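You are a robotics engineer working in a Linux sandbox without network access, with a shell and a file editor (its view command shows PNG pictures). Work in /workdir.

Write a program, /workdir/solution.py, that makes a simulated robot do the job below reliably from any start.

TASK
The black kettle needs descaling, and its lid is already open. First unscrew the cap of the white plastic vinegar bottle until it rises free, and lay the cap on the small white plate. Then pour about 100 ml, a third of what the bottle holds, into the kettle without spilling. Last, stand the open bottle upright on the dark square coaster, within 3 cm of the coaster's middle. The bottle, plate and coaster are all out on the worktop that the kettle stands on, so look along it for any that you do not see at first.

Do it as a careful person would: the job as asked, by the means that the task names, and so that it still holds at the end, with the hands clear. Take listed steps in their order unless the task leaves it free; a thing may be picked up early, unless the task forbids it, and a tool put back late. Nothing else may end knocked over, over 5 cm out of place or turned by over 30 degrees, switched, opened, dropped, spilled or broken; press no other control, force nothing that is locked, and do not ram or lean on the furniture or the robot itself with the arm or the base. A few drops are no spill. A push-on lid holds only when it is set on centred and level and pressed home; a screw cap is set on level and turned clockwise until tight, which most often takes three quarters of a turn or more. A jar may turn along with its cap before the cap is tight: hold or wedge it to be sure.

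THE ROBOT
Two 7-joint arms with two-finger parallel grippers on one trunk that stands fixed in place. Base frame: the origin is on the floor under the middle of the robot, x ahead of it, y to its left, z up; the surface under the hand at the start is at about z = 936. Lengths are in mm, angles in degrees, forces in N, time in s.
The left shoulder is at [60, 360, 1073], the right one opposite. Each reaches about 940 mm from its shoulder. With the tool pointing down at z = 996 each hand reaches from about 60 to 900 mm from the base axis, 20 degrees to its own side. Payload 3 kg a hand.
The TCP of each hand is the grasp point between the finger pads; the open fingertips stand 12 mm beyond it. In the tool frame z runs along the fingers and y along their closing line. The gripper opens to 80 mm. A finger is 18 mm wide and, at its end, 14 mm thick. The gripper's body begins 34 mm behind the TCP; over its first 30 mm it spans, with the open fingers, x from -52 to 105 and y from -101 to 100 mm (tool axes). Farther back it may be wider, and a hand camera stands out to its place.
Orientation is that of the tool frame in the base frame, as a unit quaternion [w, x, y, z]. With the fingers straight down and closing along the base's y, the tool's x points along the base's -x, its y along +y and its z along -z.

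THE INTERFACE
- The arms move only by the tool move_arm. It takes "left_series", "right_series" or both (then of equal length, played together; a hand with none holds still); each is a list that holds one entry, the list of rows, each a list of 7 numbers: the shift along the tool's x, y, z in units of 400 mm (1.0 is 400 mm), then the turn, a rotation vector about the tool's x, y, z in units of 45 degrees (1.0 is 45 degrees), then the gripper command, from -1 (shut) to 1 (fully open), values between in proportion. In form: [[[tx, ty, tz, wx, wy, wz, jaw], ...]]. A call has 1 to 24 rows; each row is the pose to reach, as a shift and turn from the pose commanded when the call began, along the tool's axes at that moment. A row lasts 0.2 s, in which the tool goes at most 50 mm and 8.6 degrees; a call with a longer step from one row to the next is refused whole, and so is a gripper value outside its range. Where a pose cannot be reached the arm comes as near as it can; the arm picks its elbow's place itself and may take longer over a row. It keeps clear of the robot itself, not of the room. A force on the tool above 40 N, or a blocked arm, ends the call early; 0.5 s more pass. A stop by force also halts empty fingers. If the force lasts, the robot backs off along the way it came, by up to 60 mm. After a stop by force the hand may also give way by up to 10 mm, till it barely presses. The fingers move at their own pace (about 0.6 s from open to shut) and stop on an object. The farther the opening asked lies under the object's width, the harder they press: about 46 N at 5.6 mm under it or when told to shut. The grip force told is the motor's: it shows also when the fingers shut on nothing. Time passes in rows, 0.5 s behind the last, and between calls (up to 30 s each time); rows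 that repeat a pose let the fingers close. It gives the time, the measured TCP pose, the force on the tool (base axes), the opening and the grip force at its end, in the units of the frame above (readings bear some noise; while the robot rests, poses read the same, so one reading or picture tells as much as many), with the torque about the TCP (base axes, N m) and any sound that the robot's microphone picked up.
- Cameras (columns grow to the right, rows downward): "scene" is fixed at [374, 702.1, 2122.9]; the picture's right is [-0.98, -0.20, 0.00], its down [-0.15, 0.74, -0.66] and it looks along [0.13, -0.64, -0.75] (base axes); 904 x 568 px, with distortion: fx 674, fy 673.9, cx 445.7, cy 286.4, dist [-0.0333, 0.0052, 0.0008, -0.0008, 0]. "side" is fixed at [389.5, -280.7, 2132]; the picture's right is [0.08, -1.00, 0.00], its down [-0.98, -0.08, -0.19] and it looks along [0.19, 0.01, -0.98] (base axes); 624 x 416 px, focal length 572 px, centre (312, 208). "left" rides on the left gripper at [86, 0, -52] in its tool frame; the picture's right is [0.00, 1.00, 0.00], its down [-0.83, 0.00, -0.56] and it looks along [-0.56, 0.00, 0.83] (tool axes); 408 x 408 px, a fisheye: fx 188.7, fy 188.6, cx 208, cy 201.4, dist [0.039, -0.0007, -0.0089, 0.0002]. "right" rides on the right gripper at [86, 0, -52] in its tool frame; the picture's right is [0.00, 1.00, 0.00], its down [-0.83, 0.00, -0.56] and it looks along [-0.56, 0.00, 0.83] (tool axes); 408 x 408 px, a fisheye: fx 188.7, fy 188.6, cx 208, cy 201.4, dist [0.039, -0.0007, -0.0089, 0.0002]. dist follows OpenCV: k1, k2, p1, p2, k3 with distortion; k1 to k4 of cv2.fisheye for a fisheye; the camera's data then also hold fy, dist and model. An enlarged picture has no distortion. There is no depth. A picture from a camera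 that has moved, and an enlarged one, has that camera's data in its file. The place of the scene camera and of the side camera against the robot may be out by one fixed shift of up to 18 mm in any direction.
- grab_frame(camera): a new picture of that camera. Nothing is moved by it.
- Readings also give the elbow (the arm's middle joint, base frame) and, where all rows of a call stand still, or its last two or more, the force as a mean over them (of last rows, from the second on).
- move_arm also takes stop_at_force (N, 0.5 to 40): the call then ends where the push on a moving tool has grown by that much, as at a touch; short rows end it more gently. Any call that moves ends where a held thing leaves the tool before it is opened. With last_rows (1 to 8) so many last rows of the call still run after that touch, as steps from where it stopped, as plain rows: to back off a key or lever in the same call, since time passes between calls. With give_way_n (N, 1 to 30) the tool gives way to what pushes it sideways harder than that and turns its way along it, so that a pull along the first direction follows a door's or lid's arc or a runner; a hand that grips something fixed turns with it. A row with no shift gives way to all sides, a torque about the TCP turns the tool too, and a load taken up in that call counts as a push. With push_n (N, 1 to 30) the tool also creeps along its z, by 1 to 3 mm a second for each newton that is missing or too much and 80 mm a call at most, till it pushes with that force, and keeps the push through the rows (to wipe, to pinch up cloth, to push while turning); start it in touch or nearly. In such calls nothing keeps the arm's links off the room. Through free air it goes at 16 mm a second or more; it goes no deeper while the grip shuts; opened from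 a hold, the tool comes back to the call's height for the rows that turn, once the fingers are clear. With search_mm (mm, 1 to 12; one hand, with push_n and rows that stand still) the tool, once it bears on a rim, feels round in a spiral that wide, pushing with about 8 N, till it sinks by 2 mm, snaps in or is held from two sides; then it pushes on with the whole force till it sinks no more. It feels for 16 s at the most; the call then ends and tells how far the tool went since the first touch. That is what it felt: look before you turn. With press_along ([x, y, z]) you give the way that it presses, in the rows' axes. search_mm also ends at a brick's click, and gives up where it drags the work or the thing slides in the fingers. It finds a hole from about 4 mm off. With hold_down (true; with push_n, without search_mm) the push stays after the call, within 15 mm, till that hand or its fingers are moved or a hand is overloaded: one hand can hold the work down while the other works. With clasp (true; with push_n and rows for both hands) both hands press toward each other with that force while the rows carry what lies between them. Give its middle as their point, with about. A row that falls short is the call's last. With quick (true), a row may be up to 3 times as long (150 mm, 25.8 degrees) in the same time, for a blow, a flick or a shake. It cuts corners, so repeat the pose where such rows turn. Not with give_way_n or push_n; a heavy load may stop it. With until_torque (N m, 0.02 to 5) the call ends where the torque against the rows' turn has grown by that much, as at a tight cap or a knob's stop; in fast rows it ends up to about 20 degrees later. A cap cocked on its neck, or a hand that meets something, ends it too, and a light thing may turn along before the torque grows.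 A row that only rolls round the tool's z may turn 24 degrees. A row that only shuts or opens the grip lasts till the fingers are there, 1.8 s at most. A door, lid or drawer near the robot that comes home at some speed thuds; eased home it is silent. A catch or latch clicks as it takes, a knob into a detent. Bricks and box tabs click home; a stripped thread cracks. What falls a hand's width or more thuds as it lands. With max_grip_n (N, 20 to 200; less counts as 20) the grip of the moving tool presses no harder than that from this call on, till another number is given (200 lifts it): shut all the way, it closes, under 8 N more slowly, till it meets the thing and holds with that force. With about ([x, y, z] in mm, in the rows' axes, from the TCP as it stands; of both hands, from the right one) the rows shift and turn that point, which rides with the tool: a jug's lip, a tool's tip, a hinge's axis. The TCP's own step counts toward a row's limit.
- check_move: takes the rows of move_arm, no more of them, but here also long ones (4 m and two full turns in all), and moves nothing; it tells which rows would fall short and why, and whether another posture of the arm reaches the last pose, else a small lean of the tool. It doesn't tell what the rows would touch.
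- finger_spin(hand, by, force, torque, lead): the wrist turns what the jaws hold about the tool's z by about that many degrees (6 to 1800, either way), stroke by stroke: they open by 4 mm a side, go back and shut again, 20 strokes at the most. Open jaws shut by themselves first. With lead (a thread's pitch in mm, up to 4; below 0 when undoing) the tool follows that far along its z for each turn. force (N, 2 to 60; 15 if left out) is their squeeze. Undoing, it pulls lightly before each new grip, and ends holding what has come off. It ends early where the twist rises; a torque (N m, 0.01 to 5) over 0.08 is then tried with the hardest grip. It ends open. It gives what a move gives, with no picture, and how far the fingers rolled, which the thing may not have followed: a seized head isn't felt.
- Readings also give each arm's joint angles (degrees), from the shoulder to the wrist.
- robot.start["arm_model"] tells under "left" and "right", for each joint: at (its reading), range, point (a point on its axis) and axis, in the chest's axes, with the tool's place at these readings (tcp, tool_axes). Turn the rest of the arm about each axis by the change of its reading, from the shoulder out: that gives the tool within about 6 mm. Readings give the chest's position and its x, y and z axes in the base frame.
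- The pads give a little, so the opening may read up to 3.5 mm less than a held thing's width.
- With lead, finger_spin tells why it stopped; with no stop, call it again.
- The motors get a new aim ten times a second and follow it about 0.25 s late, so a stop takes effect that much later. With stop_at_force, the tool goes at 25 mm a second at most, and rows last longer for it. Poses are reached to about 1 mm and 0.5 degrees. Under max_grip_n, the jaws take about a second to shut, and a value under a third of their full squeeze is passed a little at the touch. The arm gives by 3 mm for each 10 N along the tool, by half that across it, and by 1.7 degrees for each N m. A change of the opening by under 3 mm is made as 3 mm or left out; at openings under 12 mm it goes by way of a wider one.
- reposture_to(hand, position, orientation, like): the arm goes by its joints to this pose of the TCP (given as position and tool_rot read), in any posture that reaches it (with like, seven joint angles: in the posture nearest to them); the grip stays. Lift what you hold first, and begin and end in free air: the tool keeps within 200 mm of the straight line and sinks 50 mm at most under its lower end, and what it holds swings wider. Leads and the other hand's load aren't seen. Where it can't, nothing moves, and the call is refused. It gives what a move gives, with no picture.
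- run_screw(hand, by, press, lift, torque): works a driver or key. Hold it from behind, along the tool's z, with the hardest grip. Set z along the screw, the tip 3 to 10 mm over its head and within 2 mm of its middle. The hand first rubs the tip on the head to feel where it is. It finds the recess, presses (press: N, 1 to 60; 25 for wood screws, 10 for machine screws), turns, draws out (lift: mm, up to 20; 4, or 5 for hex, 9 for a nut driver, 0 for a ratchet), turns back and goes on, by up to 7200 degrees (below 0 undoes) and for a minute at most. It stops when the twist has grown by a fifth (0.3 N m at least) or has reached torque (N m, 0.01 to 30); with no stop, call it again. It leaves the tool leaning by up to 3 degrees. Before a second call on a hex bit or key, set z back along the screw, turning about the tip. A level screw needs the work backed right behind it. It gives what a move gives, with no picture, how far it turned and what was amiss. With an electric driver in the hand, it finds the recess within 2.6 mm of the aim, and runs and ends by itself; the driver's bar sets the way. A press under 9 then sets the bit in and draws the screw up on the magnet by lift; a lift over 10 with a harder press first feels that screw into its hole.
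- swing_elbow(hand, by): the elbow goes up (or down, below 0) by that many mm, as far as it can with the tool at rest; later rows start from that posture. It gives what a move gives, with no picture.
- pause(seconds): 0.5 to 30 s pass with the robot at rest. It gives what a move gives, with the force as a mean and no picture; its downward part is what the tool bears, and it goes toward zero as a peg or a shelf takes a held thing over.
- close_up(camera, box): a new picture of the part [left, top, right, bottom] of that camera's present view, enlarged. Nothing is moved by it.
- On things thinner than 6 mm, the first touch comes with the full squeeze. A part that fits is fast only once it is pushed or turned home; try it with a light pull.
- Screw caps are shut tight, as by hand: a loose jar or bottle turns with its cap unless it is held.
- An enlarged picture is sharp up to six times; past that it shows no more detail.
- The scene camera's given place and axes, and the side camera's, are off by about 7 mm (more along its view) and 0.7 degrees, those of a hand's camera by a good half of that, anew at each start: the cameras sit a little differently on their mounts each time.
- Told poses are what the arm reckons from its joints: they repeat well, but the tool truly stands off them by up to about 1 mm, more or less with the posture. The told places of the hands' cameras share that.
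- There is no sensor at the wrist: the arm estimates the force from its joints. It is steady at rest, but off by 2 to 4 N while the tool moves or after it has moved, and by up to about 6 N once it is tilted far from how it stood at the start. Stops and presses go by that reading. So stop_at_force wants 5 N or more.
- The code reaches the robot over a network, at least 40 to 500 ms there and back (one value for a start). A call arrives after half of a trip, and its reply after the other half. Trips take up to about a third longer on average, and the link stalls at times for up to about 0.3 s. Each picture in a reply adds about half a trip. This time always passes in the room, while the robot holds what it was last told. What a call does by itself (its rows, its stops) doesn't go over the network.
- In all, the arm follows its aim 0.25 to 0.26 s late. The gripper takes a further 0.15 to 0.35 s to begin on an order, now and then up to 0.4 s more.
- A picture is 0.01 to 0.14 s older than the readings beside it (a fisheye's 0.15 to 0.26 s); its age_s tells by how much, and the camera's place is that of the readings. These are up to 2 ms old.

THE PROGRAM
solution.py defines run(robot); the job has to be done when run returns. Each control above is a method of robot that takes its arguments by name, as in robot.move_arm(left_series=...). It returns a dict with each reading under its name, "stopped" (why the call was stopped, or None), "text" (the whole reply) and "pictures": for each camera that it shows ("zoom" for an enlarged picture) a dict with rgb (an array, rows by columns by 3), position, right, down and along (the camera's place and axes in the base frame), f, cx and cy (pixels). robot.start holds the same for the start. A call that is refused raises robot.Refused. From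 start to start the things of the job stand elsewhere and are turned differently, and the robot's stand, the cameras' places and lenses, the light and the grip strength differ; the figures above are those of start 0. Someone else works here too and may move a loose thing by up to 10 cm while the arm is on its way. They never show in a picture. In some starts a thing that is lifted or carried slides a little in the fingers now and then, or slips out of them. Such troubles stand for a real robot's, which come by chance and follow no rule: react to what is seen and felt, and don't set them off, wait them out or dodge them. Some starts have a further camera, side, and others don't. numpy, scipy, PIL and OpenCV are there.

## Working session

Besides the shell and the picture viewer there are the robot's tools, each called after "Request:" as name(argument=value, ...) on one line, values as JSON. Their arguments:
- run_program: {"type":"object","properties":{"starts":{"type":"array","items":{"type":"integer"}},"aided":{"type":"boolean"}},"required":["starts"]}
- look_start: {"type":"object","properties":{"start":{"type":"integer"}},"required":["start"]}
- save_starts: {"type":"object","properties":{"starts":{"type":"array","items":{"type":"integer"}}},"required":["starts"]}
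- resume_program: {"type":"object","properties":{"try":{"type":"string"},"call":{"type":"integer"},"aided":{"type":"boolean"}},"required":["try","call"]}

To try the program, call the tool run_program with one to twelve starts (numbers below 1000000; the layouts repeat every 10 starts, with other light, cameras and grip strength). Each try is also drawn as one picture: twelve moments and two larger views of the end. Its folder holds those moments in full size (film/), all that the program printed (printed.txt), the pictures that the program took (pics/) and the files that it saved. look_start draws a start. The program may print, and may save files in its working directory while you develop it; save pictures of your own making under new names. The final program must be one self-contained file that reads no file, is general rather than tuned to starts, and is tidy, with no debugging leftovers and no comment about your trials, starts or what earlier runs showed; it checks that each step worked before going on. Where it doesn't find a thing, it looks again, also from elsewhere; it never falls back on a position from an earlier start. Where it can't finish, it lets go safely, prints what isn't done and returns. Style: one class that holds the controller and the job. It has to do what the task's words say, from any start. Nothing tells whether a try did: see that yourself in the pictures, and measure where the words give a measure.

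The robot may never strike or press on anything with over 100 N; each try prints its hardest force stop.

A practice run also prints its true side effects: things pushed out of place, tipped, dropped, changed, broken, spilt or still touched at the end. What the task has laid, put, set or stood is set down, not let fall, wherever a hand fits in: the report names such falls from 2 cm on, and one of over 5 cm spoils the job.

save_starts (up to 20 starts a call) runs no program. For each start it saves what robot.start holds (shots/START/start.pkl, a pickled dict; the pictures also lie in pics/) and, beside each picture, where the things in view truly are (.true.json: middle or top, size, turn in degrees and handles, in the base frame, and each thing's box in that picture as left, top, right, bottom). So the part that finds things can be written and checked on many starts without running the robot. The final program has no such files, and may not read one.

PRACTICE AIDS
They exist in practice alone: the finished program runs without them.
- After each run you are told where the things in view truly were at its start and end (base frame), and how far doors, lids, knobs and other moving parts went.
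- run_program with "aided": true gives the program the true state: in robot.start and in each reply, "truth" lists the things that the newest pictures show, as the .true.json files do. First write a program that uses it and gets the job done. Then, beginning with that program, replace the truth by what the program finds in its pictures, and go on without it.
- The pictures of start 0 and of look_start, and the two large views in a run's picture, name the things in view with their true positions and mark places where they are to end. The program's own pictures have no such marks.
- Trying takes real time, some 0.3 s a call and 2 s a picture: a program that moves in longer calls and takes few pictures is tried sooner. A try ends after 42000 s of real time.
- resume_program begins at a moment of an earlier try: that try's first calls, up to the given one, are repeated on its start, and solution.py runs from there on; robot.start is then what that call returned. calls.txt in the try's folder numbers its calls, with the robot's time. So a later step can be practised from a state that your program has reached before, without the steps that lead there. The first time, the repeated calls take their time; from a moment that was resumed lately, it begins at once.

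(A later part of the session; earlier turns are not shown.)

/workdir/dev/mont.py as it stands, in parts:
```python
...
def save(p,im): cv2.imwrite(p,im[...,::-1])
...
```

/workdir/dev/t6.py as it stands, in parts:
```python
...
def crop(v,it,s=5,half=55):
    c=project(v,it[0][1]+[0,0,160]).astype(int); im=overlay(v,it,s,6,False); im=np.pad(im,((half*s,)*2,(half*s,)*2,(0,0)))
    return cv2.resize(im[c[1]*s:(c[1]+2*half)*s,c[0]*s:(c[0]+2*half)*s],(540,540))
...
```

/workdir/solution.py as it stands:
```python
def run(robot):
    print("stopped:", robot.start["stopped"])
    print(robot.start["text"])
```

View /workdir/view/a.png

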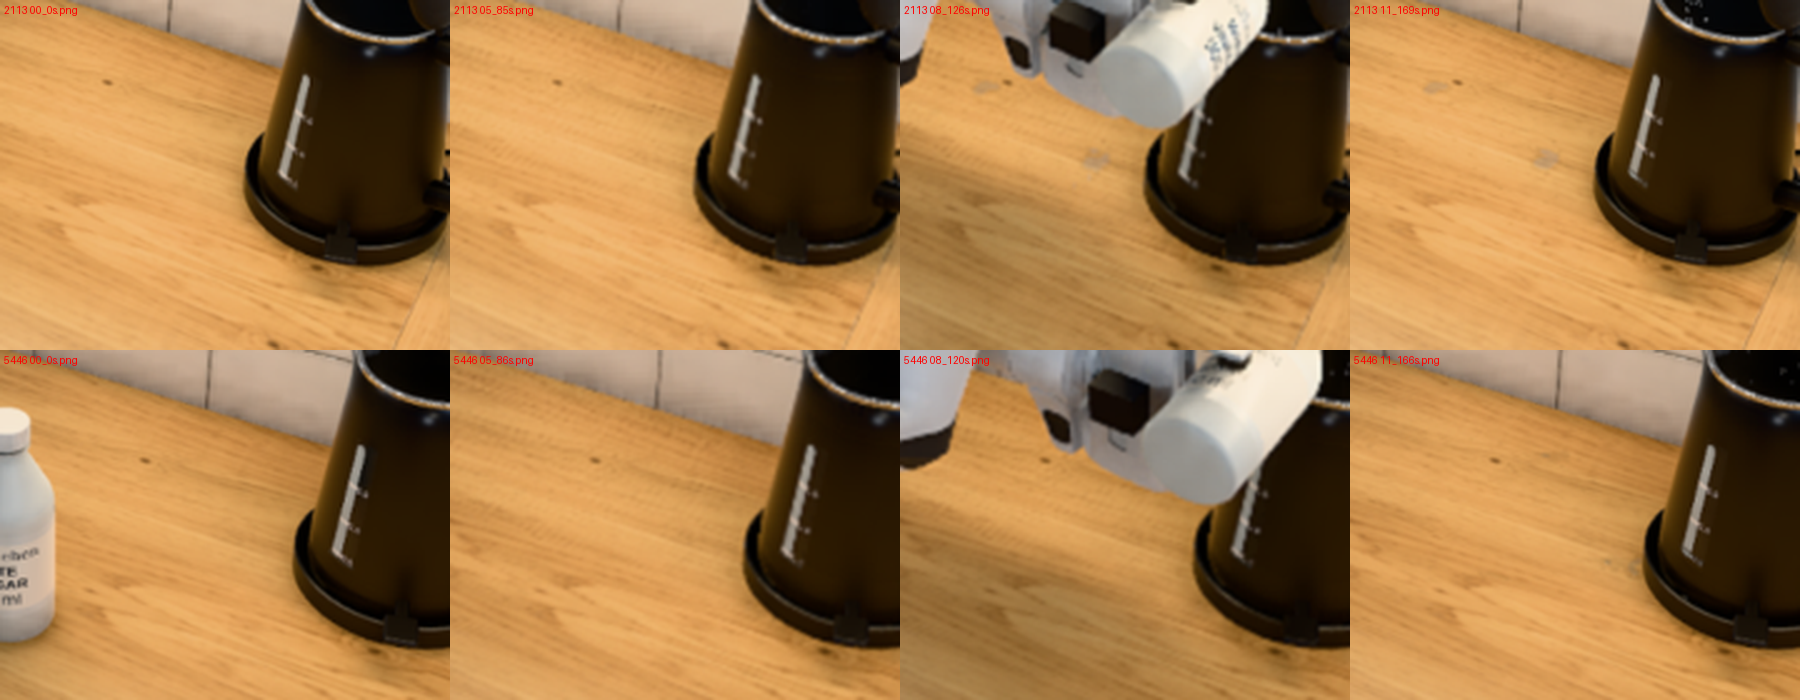

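Request:
resume_program(try="019_start6557", call=33)

```text
start 6557: the program ran to its end; ended at 75 s after 0 calls; force stops 1, the hardest at 40 N; side effects: white vinegar is still touched; white vinegar/cap is still touched; picture: runs/020_start6557/film.png
truly, at the start (base frame, mm): white vinegar bottle middle [666.0, -124.0, 1030.0], turned -60.0 degrees; used plate middle [426.0, 154.0, 944.0], turned -84.0 degrees; electric kettle middle [787.0, -471.0, 1050.0], turned -105.0 degrees; slate coaster middle [615.0, 31.0, 939.0], turned -100.0 degrees; lid middle [666.0, -124.0, 1119.0], turned -60.0 degrees; kettle lid middle [782.0, -492.0, 1208.0], turned to 82.0 degrees (shut 0.0, open 82.0)
truly, at the end (base frame, mm): white vinegar bottle middle [476.0, -163.0, 1030.0], turned -72.0 degrees; used plate middle [426.0, 154.0, 944.0], turned -84.0 degrees; electric kettle middle [787.0, -471.0, 1050.0], turned -105.0 degrees; slate coaster middle [615.0, 31.0, 939.0], turned -100.0 degrees; lid middle [425.0, 154.0, 952.0], turned 180.0 degrees; dryer water tank middle [454.0, -38.0, 774.0], turned -90.0 degrees; tumble dryer programme dial middle [274.0, -229.0, 778.0], turned to -0.0 degrees (shut 0.0, open 300.0); washing machine programme dial middle [274.0, 381.0, 778.0], turned to -0.0 degrees (shut 0.0, open 315.0); kettle switch middle [687.0, -469.0, 974.0], turned to 0.0 degrees (shut 0.0, open 14.0); kettle base middle [795.0, -440.0, 947.0], turned -105.0 degrees
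truly, parts that move: kettle lid turns from 0 (shut) to 82 (open) degrees: 82 at the start, 82 to 82 on the way, 82 at the end; kettle switch turns from 0 (shut) to 14 (open) degrees: 0 at the start, 0 to 0 on the way, 0 at the end; tumble dryer programme dial turns from 0 (shut) to 300 (open) degrees: -0 at the start, -0 to -0 on the way, -0 at the end; washing machine programme dial turns from 0 (shut) to 315 (open) degrees: -0 at the start, -0 to -0 on the way, -0 at the end
stopped: stopped in row 8 (left hand): the force on the tool passed its limit at 40 N (the readings are from after the stop); the commanded pose is now the measured one
clock: 74.8
left_position: [426.0, 153.9, 957.2]
left_tool_rot: [0.002, 0.001, 1.0, 0.003]
left_ft_force: [-0.6, -0.3, 0.8]
left_wrist_torque: [0.02, -0.07, -0.05]
left_gripper_width: 34.3
left_gripper_force: 48.0
left_joint angles: [45.5, -12.1, -16.4, 150.4, -5.7, 41.3, 33.6]
left_elbow: [84.0, 367.9, 1399.0]
right_position: [469.9, -158.3, 1008.2]
right_tool_rot: [0.242, 0.665, -0.242, 0.664]
right_ft_force: [2.5, -1.0, -0.3]
right_wrist_torque: [-0.08, 0.37, -0.32]
right_gripper_width: 68.8
right_gripper_force: 47.5
right_joint angles: [32.8, 6.4, 20.8, 144.6, -88.1, 93.6, -29.3]
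right_elbow: [137.9, -275.1, 1379.1]
left joints allow a turn about the tool's z of: [280.0, -90.0]
chest position: [0.1, 0.0, 1073.2]
chest axes: [[1.0, 0.0, 0.0], [0.0, 1.0, 0.0], [0.0, 0.0, 1.0]]
stops so far: 1, the hardest at 40 N
stopped in row 8 (left hand): the force on the tool passed its limit at 40 N (the readings are from after the stop); the commanded pose is now the measured one
```

```bash
cd /workdir; cp dev/final_v1.py solution.py; md5sum solution.py; sed -n 1,110p solution.py; ls dev dev/parts
```

```text
584812d468dd718c9f188e34a02bcba1  solution.py
"""Descaling the kettle: uncap the vinegar, pour 100 ml into the kettle, stand the bottle on the coaster.

The right hand holds the bottle from the side, the left hand works the cap from above. Things are found by
fitting their outlines in the hand cameras' pictures, and the pour is metered by the bottle's loss of weight.
Lengths are in mm, angles in degrees, forces in N, volumes in ml.
"""
from types import SimpleNamespace

import cv2
import numpy as np
from scipy.ndimage import map_coordinates
from scipy.optimize import least_squares
from scipy.spatial.transform import Rotation

X, Y, UP = np.eye(3)
TABLE_Z = 936.0
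WORKTOP = np.array([[340.0, -760.0], [1000.0, 420.0]])

CAMERA_PLACE = np.array([86.0, 0.0, -52.0])
CAMERA_AXES = np.array([[0, 1, 0], [-0.8269, 0, -0.5624], [-0.5624, 0, 0.8269]]).T
OPEN_PAD = np.array([[9, 40, 8.7], [9, 48.9, 8.7], [9, 48.9, -5.7], [-9, 48.7, -5.6], [-9, 41, -5.4]])
FINGER = np.array([[x, y, z] for x in (-11, 11) for y, z in ((-2, 13), (14, 13), (-2, -7), (12, -34), (32, -22))])

EDGE_KERNEL = np.array([1, 1, 1, 0.6, 0, -0.6, -1, -1, -1]) / 3.6

BOTTLE_PROFILE = [(0, 31), (2, 34.5), (6, 36), (116, 36), (120, 35.6), (124, 34.7), (128, 33), (164, 15)]
BOTTLE_HEIGHT = 188.0
KETTLE_HEIGHT = 212.0


def turn(axis, degrees):
    return Rotation.from_rotvec(np.radians(degrees) * np.asarray(axis, float)).as_matrix()


def bearing(vector):
    return np.degrees(np.arctan2(vector[1], vector[0]))


def revolve(profile, centre=(0, 0, 0), axes=np.eye(3)):
    """Points on the surface that a (height, radius) profile sweeps round the z axis."""
    angles = np.linspace(0, 2 * np.pi, 48, endpoint=False)
    return np.array([[r * np.cos(a), r * np.sin(a), z] for z, r in profile for a in angles]) @ axes.T + centre


def block(xs, ys, zs):
    """All points with these coordinates."""
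    return np.array([[x, y, z] for x in xs for y in ys for z in zs], float)


# A shape is the picture layer it stands out in, its convex parts, points inside it and points just outside it.
# The x axis of these last two is turned toward the camera.
BODY_PARTS = [revolve(BOTTLE_PROFILE), revolve([(164, 15), (188, 15.2)]), revolve([(170, 17.5), (172.5, 17.5)])]
BOTTLE_INSIDE = np.vstack([block([0], [-25, 0, 25], range(5, 130, 20)), block([0], [0], [145, 165, 180])])
BOTTLE_OUTSIDE = np.vstack([block([0], [-52, 52], range(5, 130, 20)), block([52], [-20, 0, 20], [0])])
SHAPES = {
    "bottle": ("pale", BODY_PARTS + [revolve([(175, 18), (191, 18)])], BOTTLE_INSIDE, BOTTLE_OUTSIDE),
    "open bottle": ("pale", BODY_PARTS, BOTTLE_INSIDE, BOTTLE_OUTSIDE),
    "cap": ("pale", [revolve([(0, 18), (16, 18)])], revolve([(8, 4), (8, 11)])[::6], revolve([(8, 30)])[::4]),
    "plate": ("pale", [revolve([(0, 50), (15, 84), (17, 84)])],
              revolve([(10, 30), (14, 66)])[::4], revolve([(14, 100)])[::2]),
    "coaster": ("dark", [block([-48, 48], [-48, 48], [0, 6])],
                revolve([(6, 15), (6, 38)])[::4], revolve([(6, 78)])[::2]),
    "kettle": ("dark", [revolve([(16, 80), (212, 58)]), revolve([(0, 88), (28, 88)]),
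                        np.array([[-80, 0, 212], [-54, 18, 212], [-54, -18, 212], [-60, 0, 188]]),
                        revolve([(-2, 56), (2, 56)], (53, 0, 273), turn(Y, 82)),
                        revolve([(72, 10), (185, 10)], (125, 0, 0)),
                        revolve([(55, 8), (118, 8)], (0, 0, 193), turn(Y, 90))],
               np.vstack([block([0], [-48, 0, 48], range(20, 200, 35)), block([68], [-20, 20], [15])]),
               np.vstack([block([0], [-106, 106], [10, 30]), block([75], [-75, 75], [0]),
                          block([106], [-30, 30], [0])])),
}
OTHER_HAND = [block([-35, 25], [-103, 103], [-32, -115]), block([20, 110], [-26, 26], [-32, -90]),
              block([-60, 60], [-60, 60], [-115, -330])]
KETTLE_LID_SIDE = np.vstack([block([128], [0], range(80, 190, 15)), block([54], [-35, 0, 35], [255, 272, 290])])


def project(view, points):
    """Fisheye pixels of points."""
    local = (points - view.eye) @ view.axes
    off_axis = np.hypot(local[..., 0], local[..., 1]) + 1e-9
    angle = np.minimum(np.arctan2(off_axis, local[..., 2]), 1.5)
    radius = angle * np.polyval([*view.dist[::-1], 1.0], angle ** 2)
    return local[..., :2] * (radius / off_axis)[..., None] * view.focal + view.centre


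def sample(layer, pixels):
    return map_coordinates(layer, np.moveaxis(pixels[..., ::-1], -1, 0), order=1, cval=np.nan)


def mean_seen(values):
    """Mean over the last axis of what is not hidden, and the share that is not."""
    seen = np.isfinite(values)
    return np.nansum(values, axis=-1) / np.maximum(seen.sum(-1), 1), seen.mean(-1)


def make_view(picture):
    """A picture as two layers, both near 0 on the wooden worktop, with its camera placed in the tool frame."""
    red, _, blue = np.moveaxis(picture["rgb"].astype(float), 2, 0)
    wood = (red - blue > 0.25 * (red + blue)) & (red > 70)
    wood_red, wood_blue = (np.median(red[wood]), np.median(blue[wood])) if wood.sum() > 2000 else (180.0, 80.0)
    pale = (blue - red * wood_blue / wood_red) / (0.6 * red + 0.4 * wood_red)
    return SimpleNamespace(layers={"pale": pale, "dark": 1 - red / wood_red},
                           eye=CAMERA_PLACE, axes=CAMERA_AXES, dist=list(picture["dist"]),
                           focal=np.array([picture["f"], picture["fy"]]),
                           centre=np.array([picture["cx"], picture["cy"]]) - 0.5)


def moved(view, position, rotation):
    """The same view with its camera carried from a frame with this pose into that frame's parent."""
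    return SimpleNamespace(**{**vars(view), "eye": position + rotation @ view.eye, "axes": rotation @ view.axes})
dev:
b_job_016.py
base.py
e1.py
e2.py
e3.py
e4.py
e5.py
final_v1.py
fl.py
geo.py
kin.py
m1.py
m2.py
m3.py
m4.py
mk.sh
mk_final.py
mont.py
parts
pm.py
pourgeo.py
reach.py
rp.py
s1.py
s10.py
s2.py
s3.py
s4.py
s5.py
s6.py
s7.py
s8.py
s9.py
sim2.py
sim3.py
sim_meter.py
t1.py
t2.py
t3.py
t4.py
t5.py
t6.py
t7.py
t8.py
t9.py
u1.py
u2.py
u3.py
u4.py
v1.py
v2.py
v3.py
vis.py
vt.py

dev/parts:
a_vision.py
b_job.py
b_job_v1.txt
b_job_v2.txt
z_log.py
```

```bash
cd /workdir; python3 - <<'E'
import glob
from PIL import Image, ImageDraw
F=sorted(glob.glob(f'runs/019_start2113/film/*.png'))
ims=[]
for f in F[6:12]:
    im=Image.open(f).convert('RGB'); w,h=im.size
    im=im.crop((int(w*.4),int(h*.2),int(w*.9),int(h*.9))).resize((600,520),Image.LANCZOS)
    ImageDraw.Draw(im).text((4,4),f.split('/')[-1],fill=(255,0,0)); ims.append(im)
M=Image.new('RGB',(1800,1040))
for i,im in enumerate(ims): M.paste(im,(i%3*600,i//3*520))
M.save('view/b.png'); print(w,h)
E
sed -n 40,82p runs/019_start2113/calls.txt; ls runs/019_start2113/pics | grep png
```

```text
640 400
40 99.4 s move_arm
41 99.6 s grab_frame
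42 103.6 s move_arm
43 103.8 s grab_frame
44 104.7 s grab_frame
45 107.3 s move_arm
46 112.7 s move_arm
47 112.9 s grab_frame
48 113.9 s grab_frame
49 115.3 s move_arm
50 117.5 s move_arm
51 118.6 s move_arm
52 119.6 s move_arm
53 120.7 s move_arm
54 121.8 s move_arm
55 123.0 s move_arm
56 124.1 s move_arm
57 125.2 s move_arm
58 126.2 s move_arm
59 127.3 s move_arm
60 128.6 s move_arm
61 129.6 s move_arm
62 130.7 s move_arm
63 131.8 s move_arm
64 132.9 s move_arm
65 134.2 s move_arm
66 135.2 s move_arm
67 136.3 s move_arm
68 141.8 s move_arm
69 145.2 s move_arm
70 145.4 s grab_frame
71 148.4 s move_arm
72 151.3 s move_arm
73 151.4 s grab_frame
74 152.2 s grab_frame
75 154.8 s move_arm
76 155.0 s grab_frame
77 159.7 s move_arm
78 161.2 s move_arm
79 163.4 s move_arm
80 166.1 s move_arm
81 166.2 s grab_frame
82 168.4 s move_arm
000_left.png
000_right.png
000_scene.png
000_side.png
005_right.png
007_right.png
010_right.png
012_right.png
017_right.png
019_right.png
023_right.png
025_left.png
037_left.png
039_left.png
047_left.png
053_right.png
056_right.png
057_right.png
061_right.png
062_right.png
088_right.png
092_right.png
093_left.png
095_right.png
101_right.png
104_left.png
```

View /workdir/view/b.png

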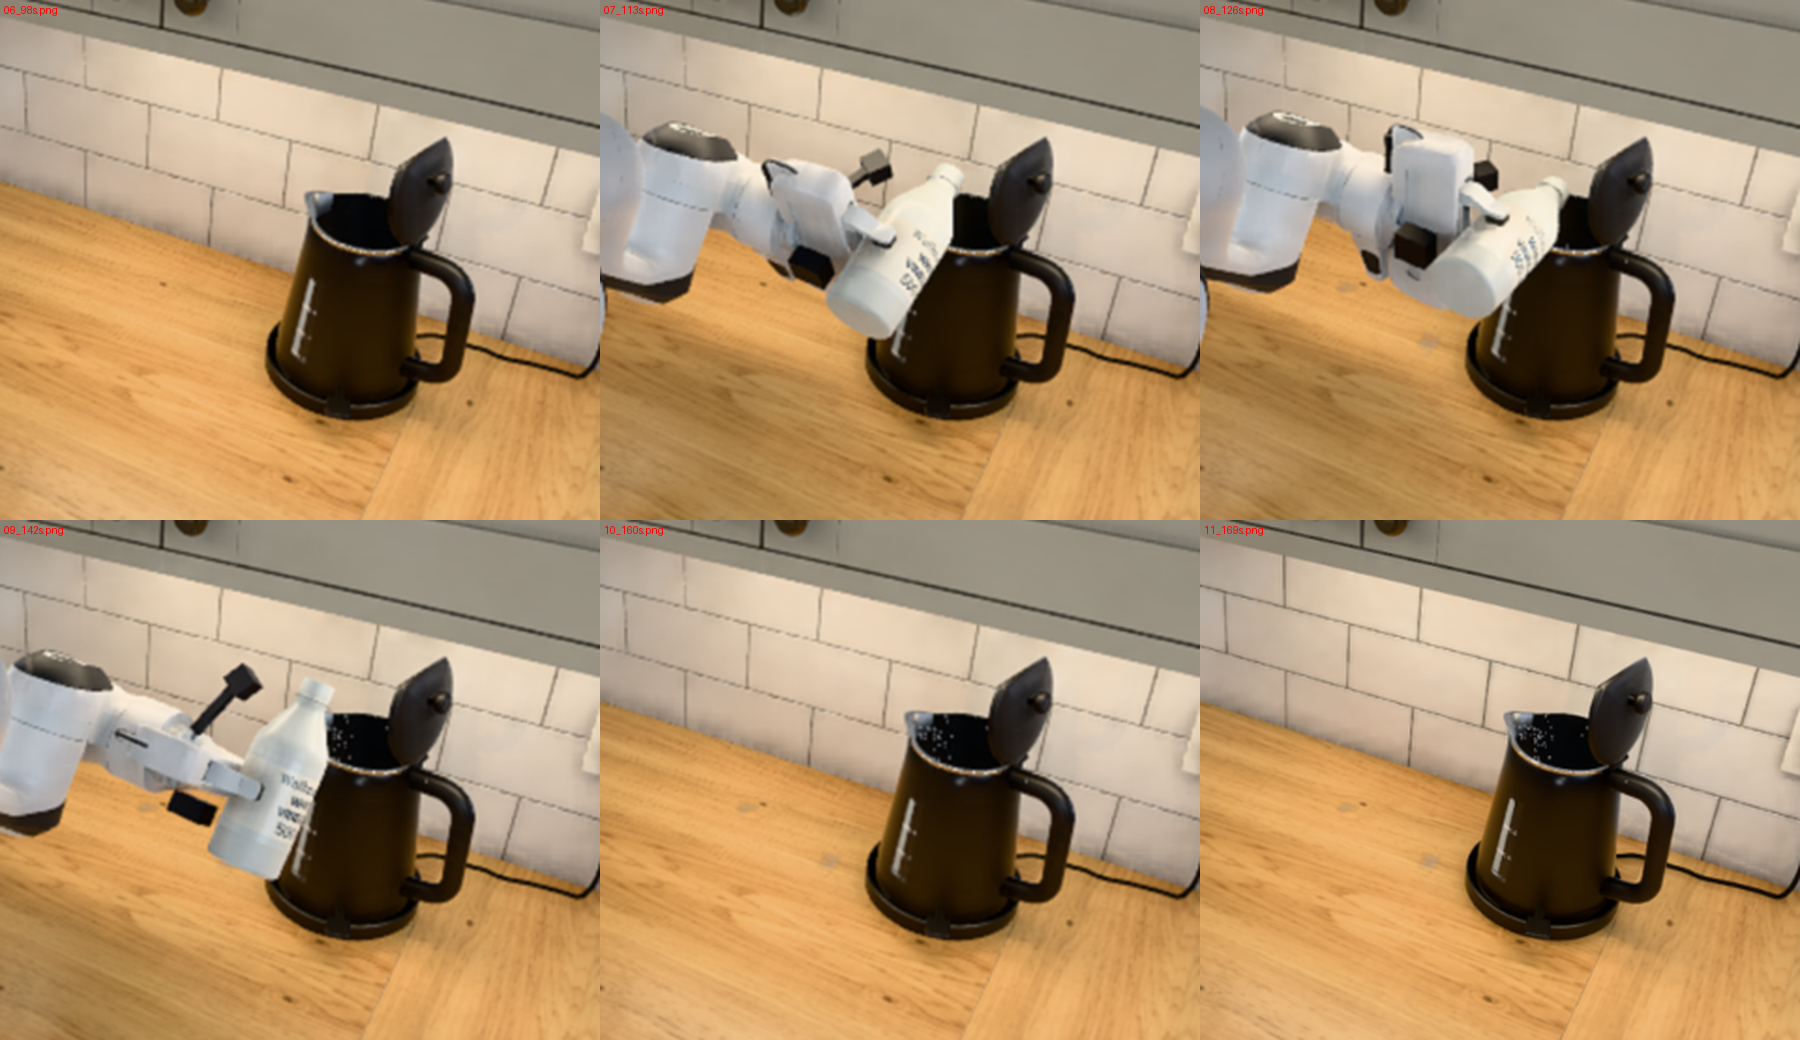

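```bash
cd /workdir; sed -n 270,330p solution.py; python3 - <<'E'
import glob,json,numpy as np,cv2
from PIL import Image, ImageDraw
ims=[]
for d in sorted(glob.glob('runs/018*')+glob.glob('runs/019*')):
    F=sorted(glob.glob(d+'/film/*.png'))
    a,b=[np.array(Image.open(f).convert('RGB')).astype(float) for f in (F[0],F[-1])]
    def pale(x): return cv2.GaussianBlur(x[...,2]/(x[...,0]+10),(0,0),1.0)
    D=pale(b)-pale(a)
    g=np.clip(128+D*900,0,255).astype(np.uint8)
    im=Image.fromarray(g).convert('RGB').resize((480,300),Image.LANCZOS); ImageDraw.Draw(im).text((4,4),d.split('start')[-1],fill=(255,0,0)); ims.append(im)
M=Image.new('RGB',(4*480,6*300))
for i,im in enumerate(ims): M.paste(im,(i%4*480,i//4*300))
M.save('view/c.png')
E
```

```text
SHOULDERS = {"left": np.array([60.0, 360.0]), "right": np.array([60.0, -360.0])}
LOOKOUTS = np.array([[380.0, 250, 1330], [500, 220, 1280], [450, 20, 1350], [420, -130, 1380]])
LEFT_HAND_AREA = np.array([[330.0, -330.0], [760.0, 420.0]])
READY = np.array([470.0, -220, 1250])
READY_HEADING = -50.0
READY_JOINTS = [27, -20, 19, 143, -83, 90, -56]
TRAVEL_Z = 1200.0
CARRY_Z = TABLE_Z + 35
CUPBOARD_MARGIN = 255.0
ATTEMPTS = 8

# The bottle's foot and axes in the frame of the hand that holds it. The bottle's x axis runs along the fingers.
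HELD_FOOT = np.array([-72.0, 0, 6])
HELD_AXES = np.array([[0.0, 0, 1], [0, -1, 0], [1, 0, 0]])
CAP_MIN_WIDTH = 31.5
CAP_UNDER_TCP = 13.0
PLATE_FLOOR = 8.0
COASTER_HEIGHT = 6.0

# The bottle's foot, from the kettle's, and the hand's heading where the camera sees the kettle beside the bottle.
STAGING = np.array([-290.0, 130, 100])
STAGING_HEADING = -83.0

# Tilt of the bottle; how far its mouth then stands short of the kettle's axis and above the kettle's rim.
POUR_PATH = np.array([(0, 215, 150), (30, 135, 130), (50, 78, 100), (62, 42, 77), (70, 22, 61), (80, 18, 48),
                      (92, 18, 39), (100, 18, 35)], float)
AIMING_TILT = 64.0
FIRST_POURING_TILT = 81.0

DOSE = 100.0
ML_PER_NEWTON = 101.0
WEIGHING_ROWS = 2
READINGS_PER_TILT = 4
WEIGHING_NOISE = 1.5
STRAY_MISFIT = 8.0
MOST_OVER_LIP = 70.0

# What stands over the lip drains away exponentially. A guess names the tilt at which the bottle begins to run,
# how much each further degree brings over the lip, and the time constant of the draining. Its oddities tell
# how many standard deviations these three lie from the usual.
USUAL_GUESS = np.array([83.0, 18.0, 3.3])
ODDITIES = block(np.linspace(-3, 3, 121), np.linspace(-2.4, 2.4, 7), np.linspace(-2, 2, 5))
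GUESSES = USUAL_GUESS + ODDITIES * [2.2, 1.2, 0.4]

ROW_TIME = 0.2
CALL_TAIL = 0.5
ARM_LAG = 0.25
RIGHTING_TIME = 0.55


def downward(yaw):
    return turn(UP, yaw) @ np.diag([-1.0, 1, -1])


def distance(a, b):
    """Distance along the worktop."""
    return np.linalg.norm(np.asarray(a)[..., :2] - np.asarray(b)[..., :2], axis=-1)


def eased(steps):
```

View /workdir/view/c.png

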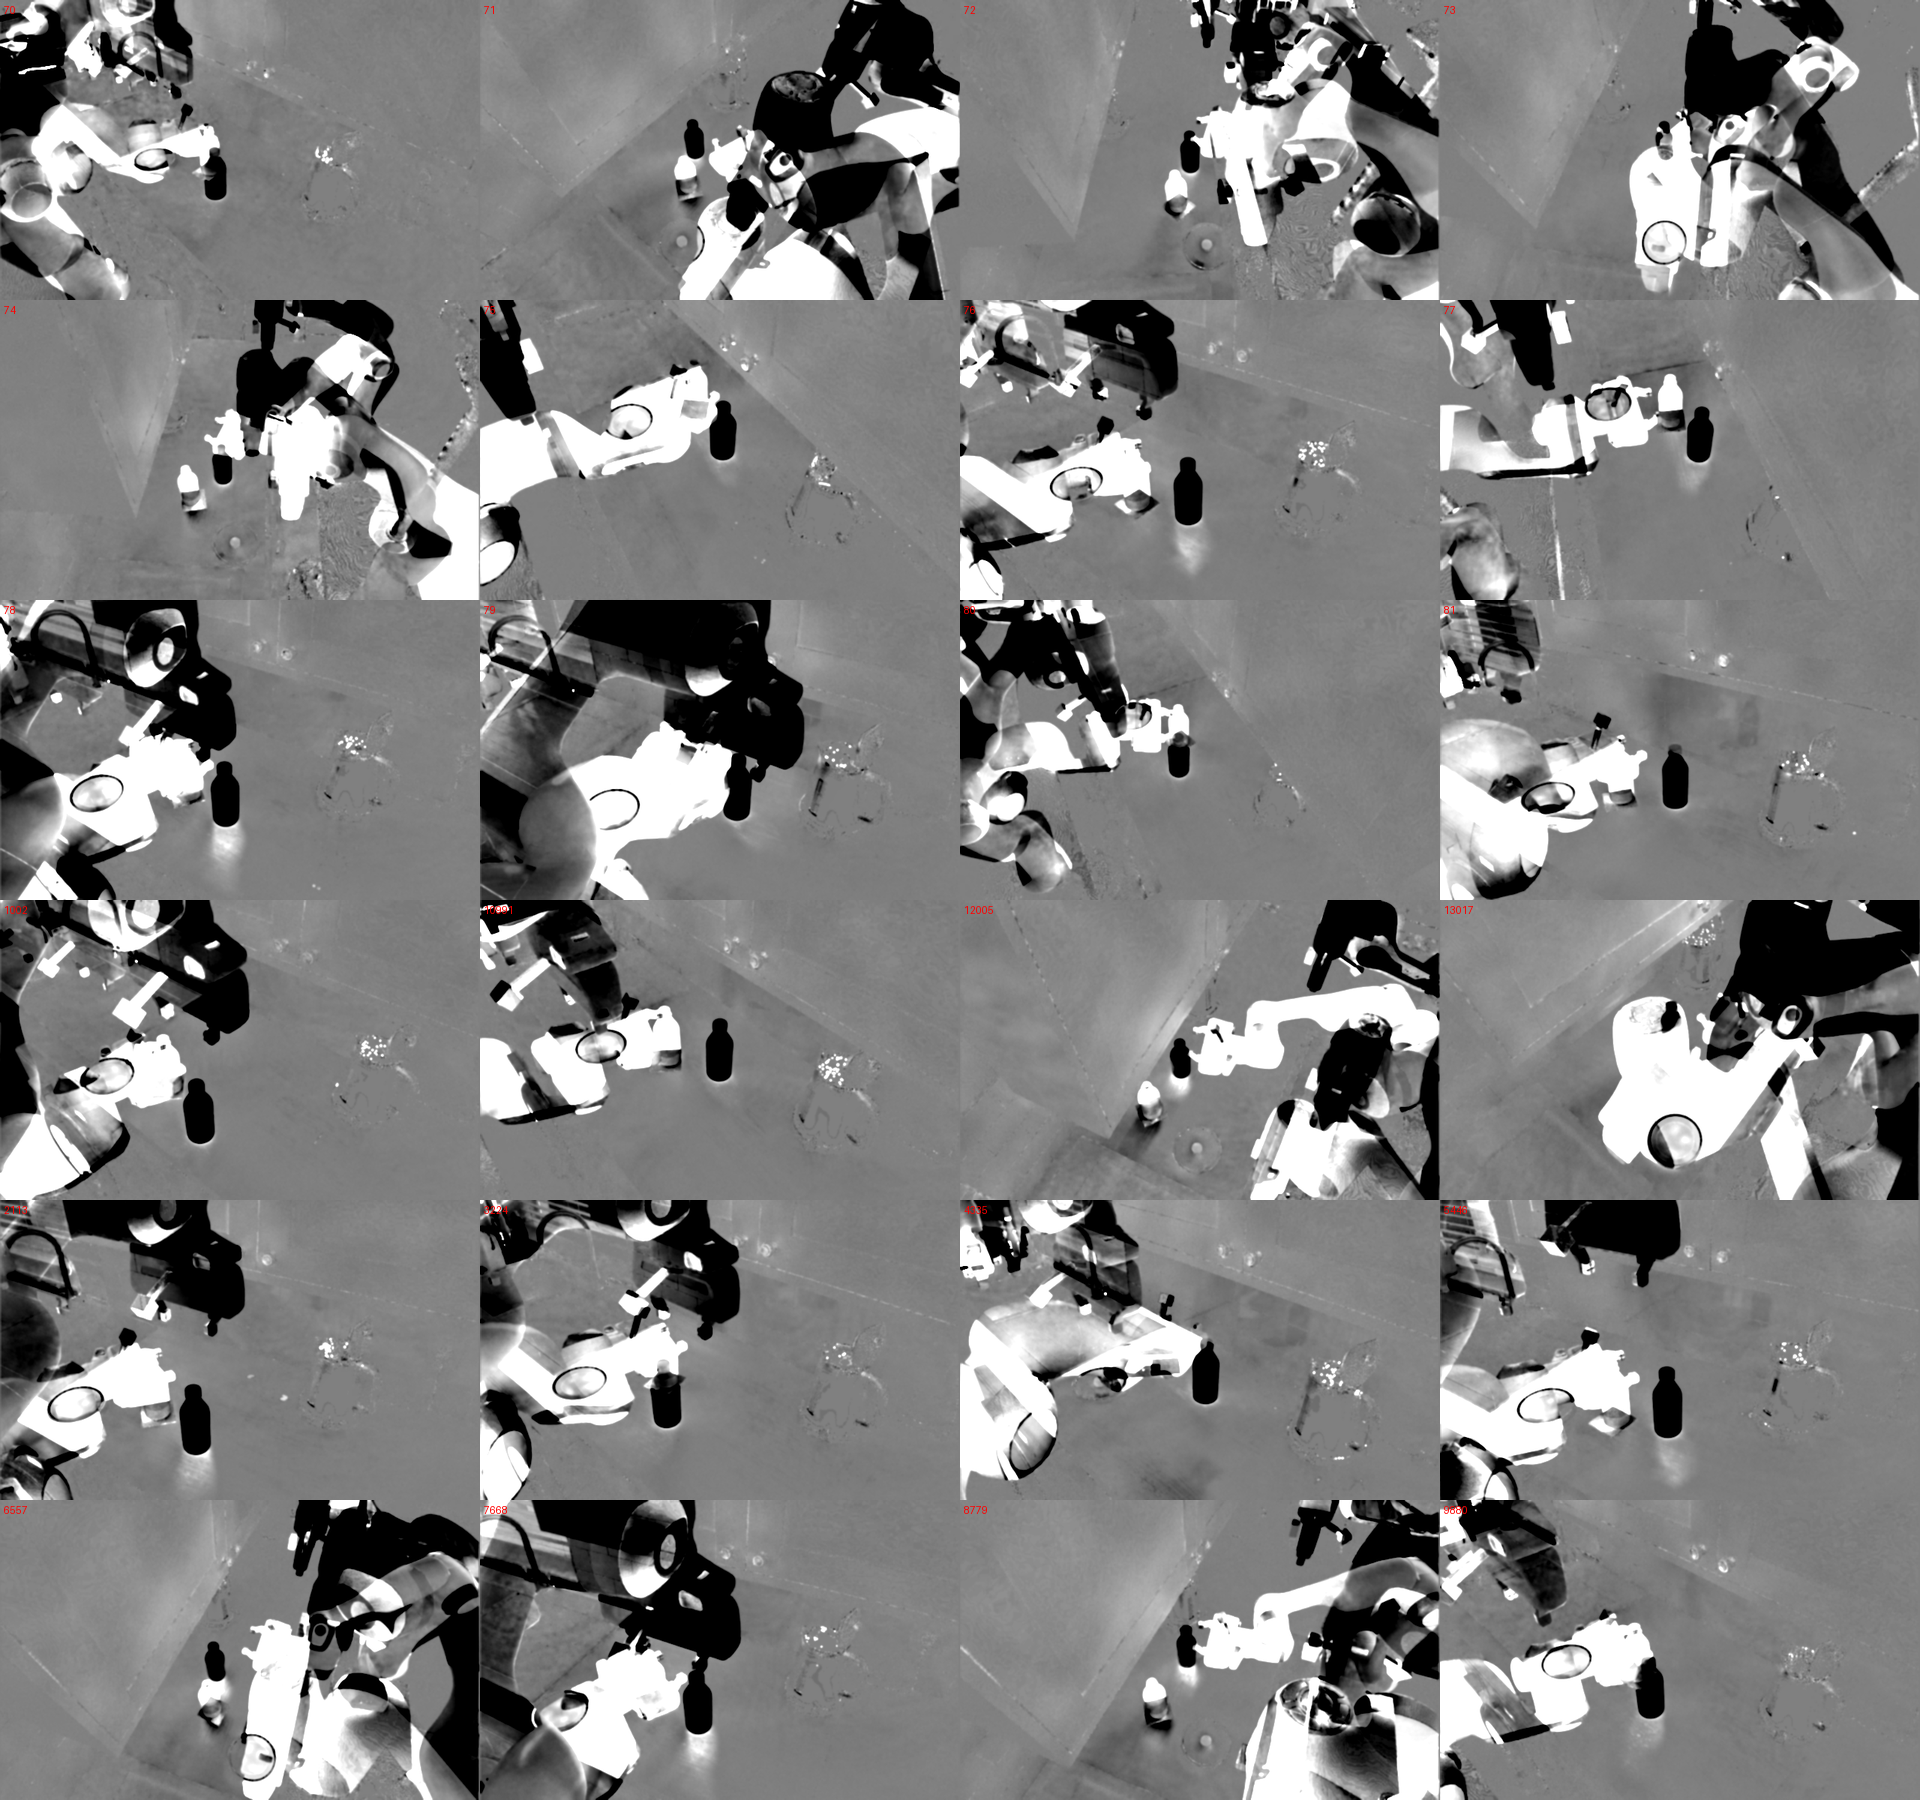

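```bash
cd /workdir; md5sum solution.py runs/018_start70/solution.py runs/019_start9880/solution.py; python3 -c "import solution; print(solution.run)"; grep -nE "open\(|truth|pickle|import os" solution.py; cat runs/018*/printed.txt runs/019*/printed.txt | grep -c '^Done'; cat runs/018*/printed.txt runs/019*/printed.txt | grep -o 'about [0-9]*' | sort -k2 -n | sed -n '1p;$p'
```

```text
584812d468dd718c9f188e34a02bcba1  solution.py
584812d468dd718c9f188e34a02bcba1  runs/018_start70/solution.py
584812d468dd718c9f188e34a02bcba1  runs/019_start9880/solution.py
<function run at 0x7fd94bc693a0>
24
about 97
about 106
```

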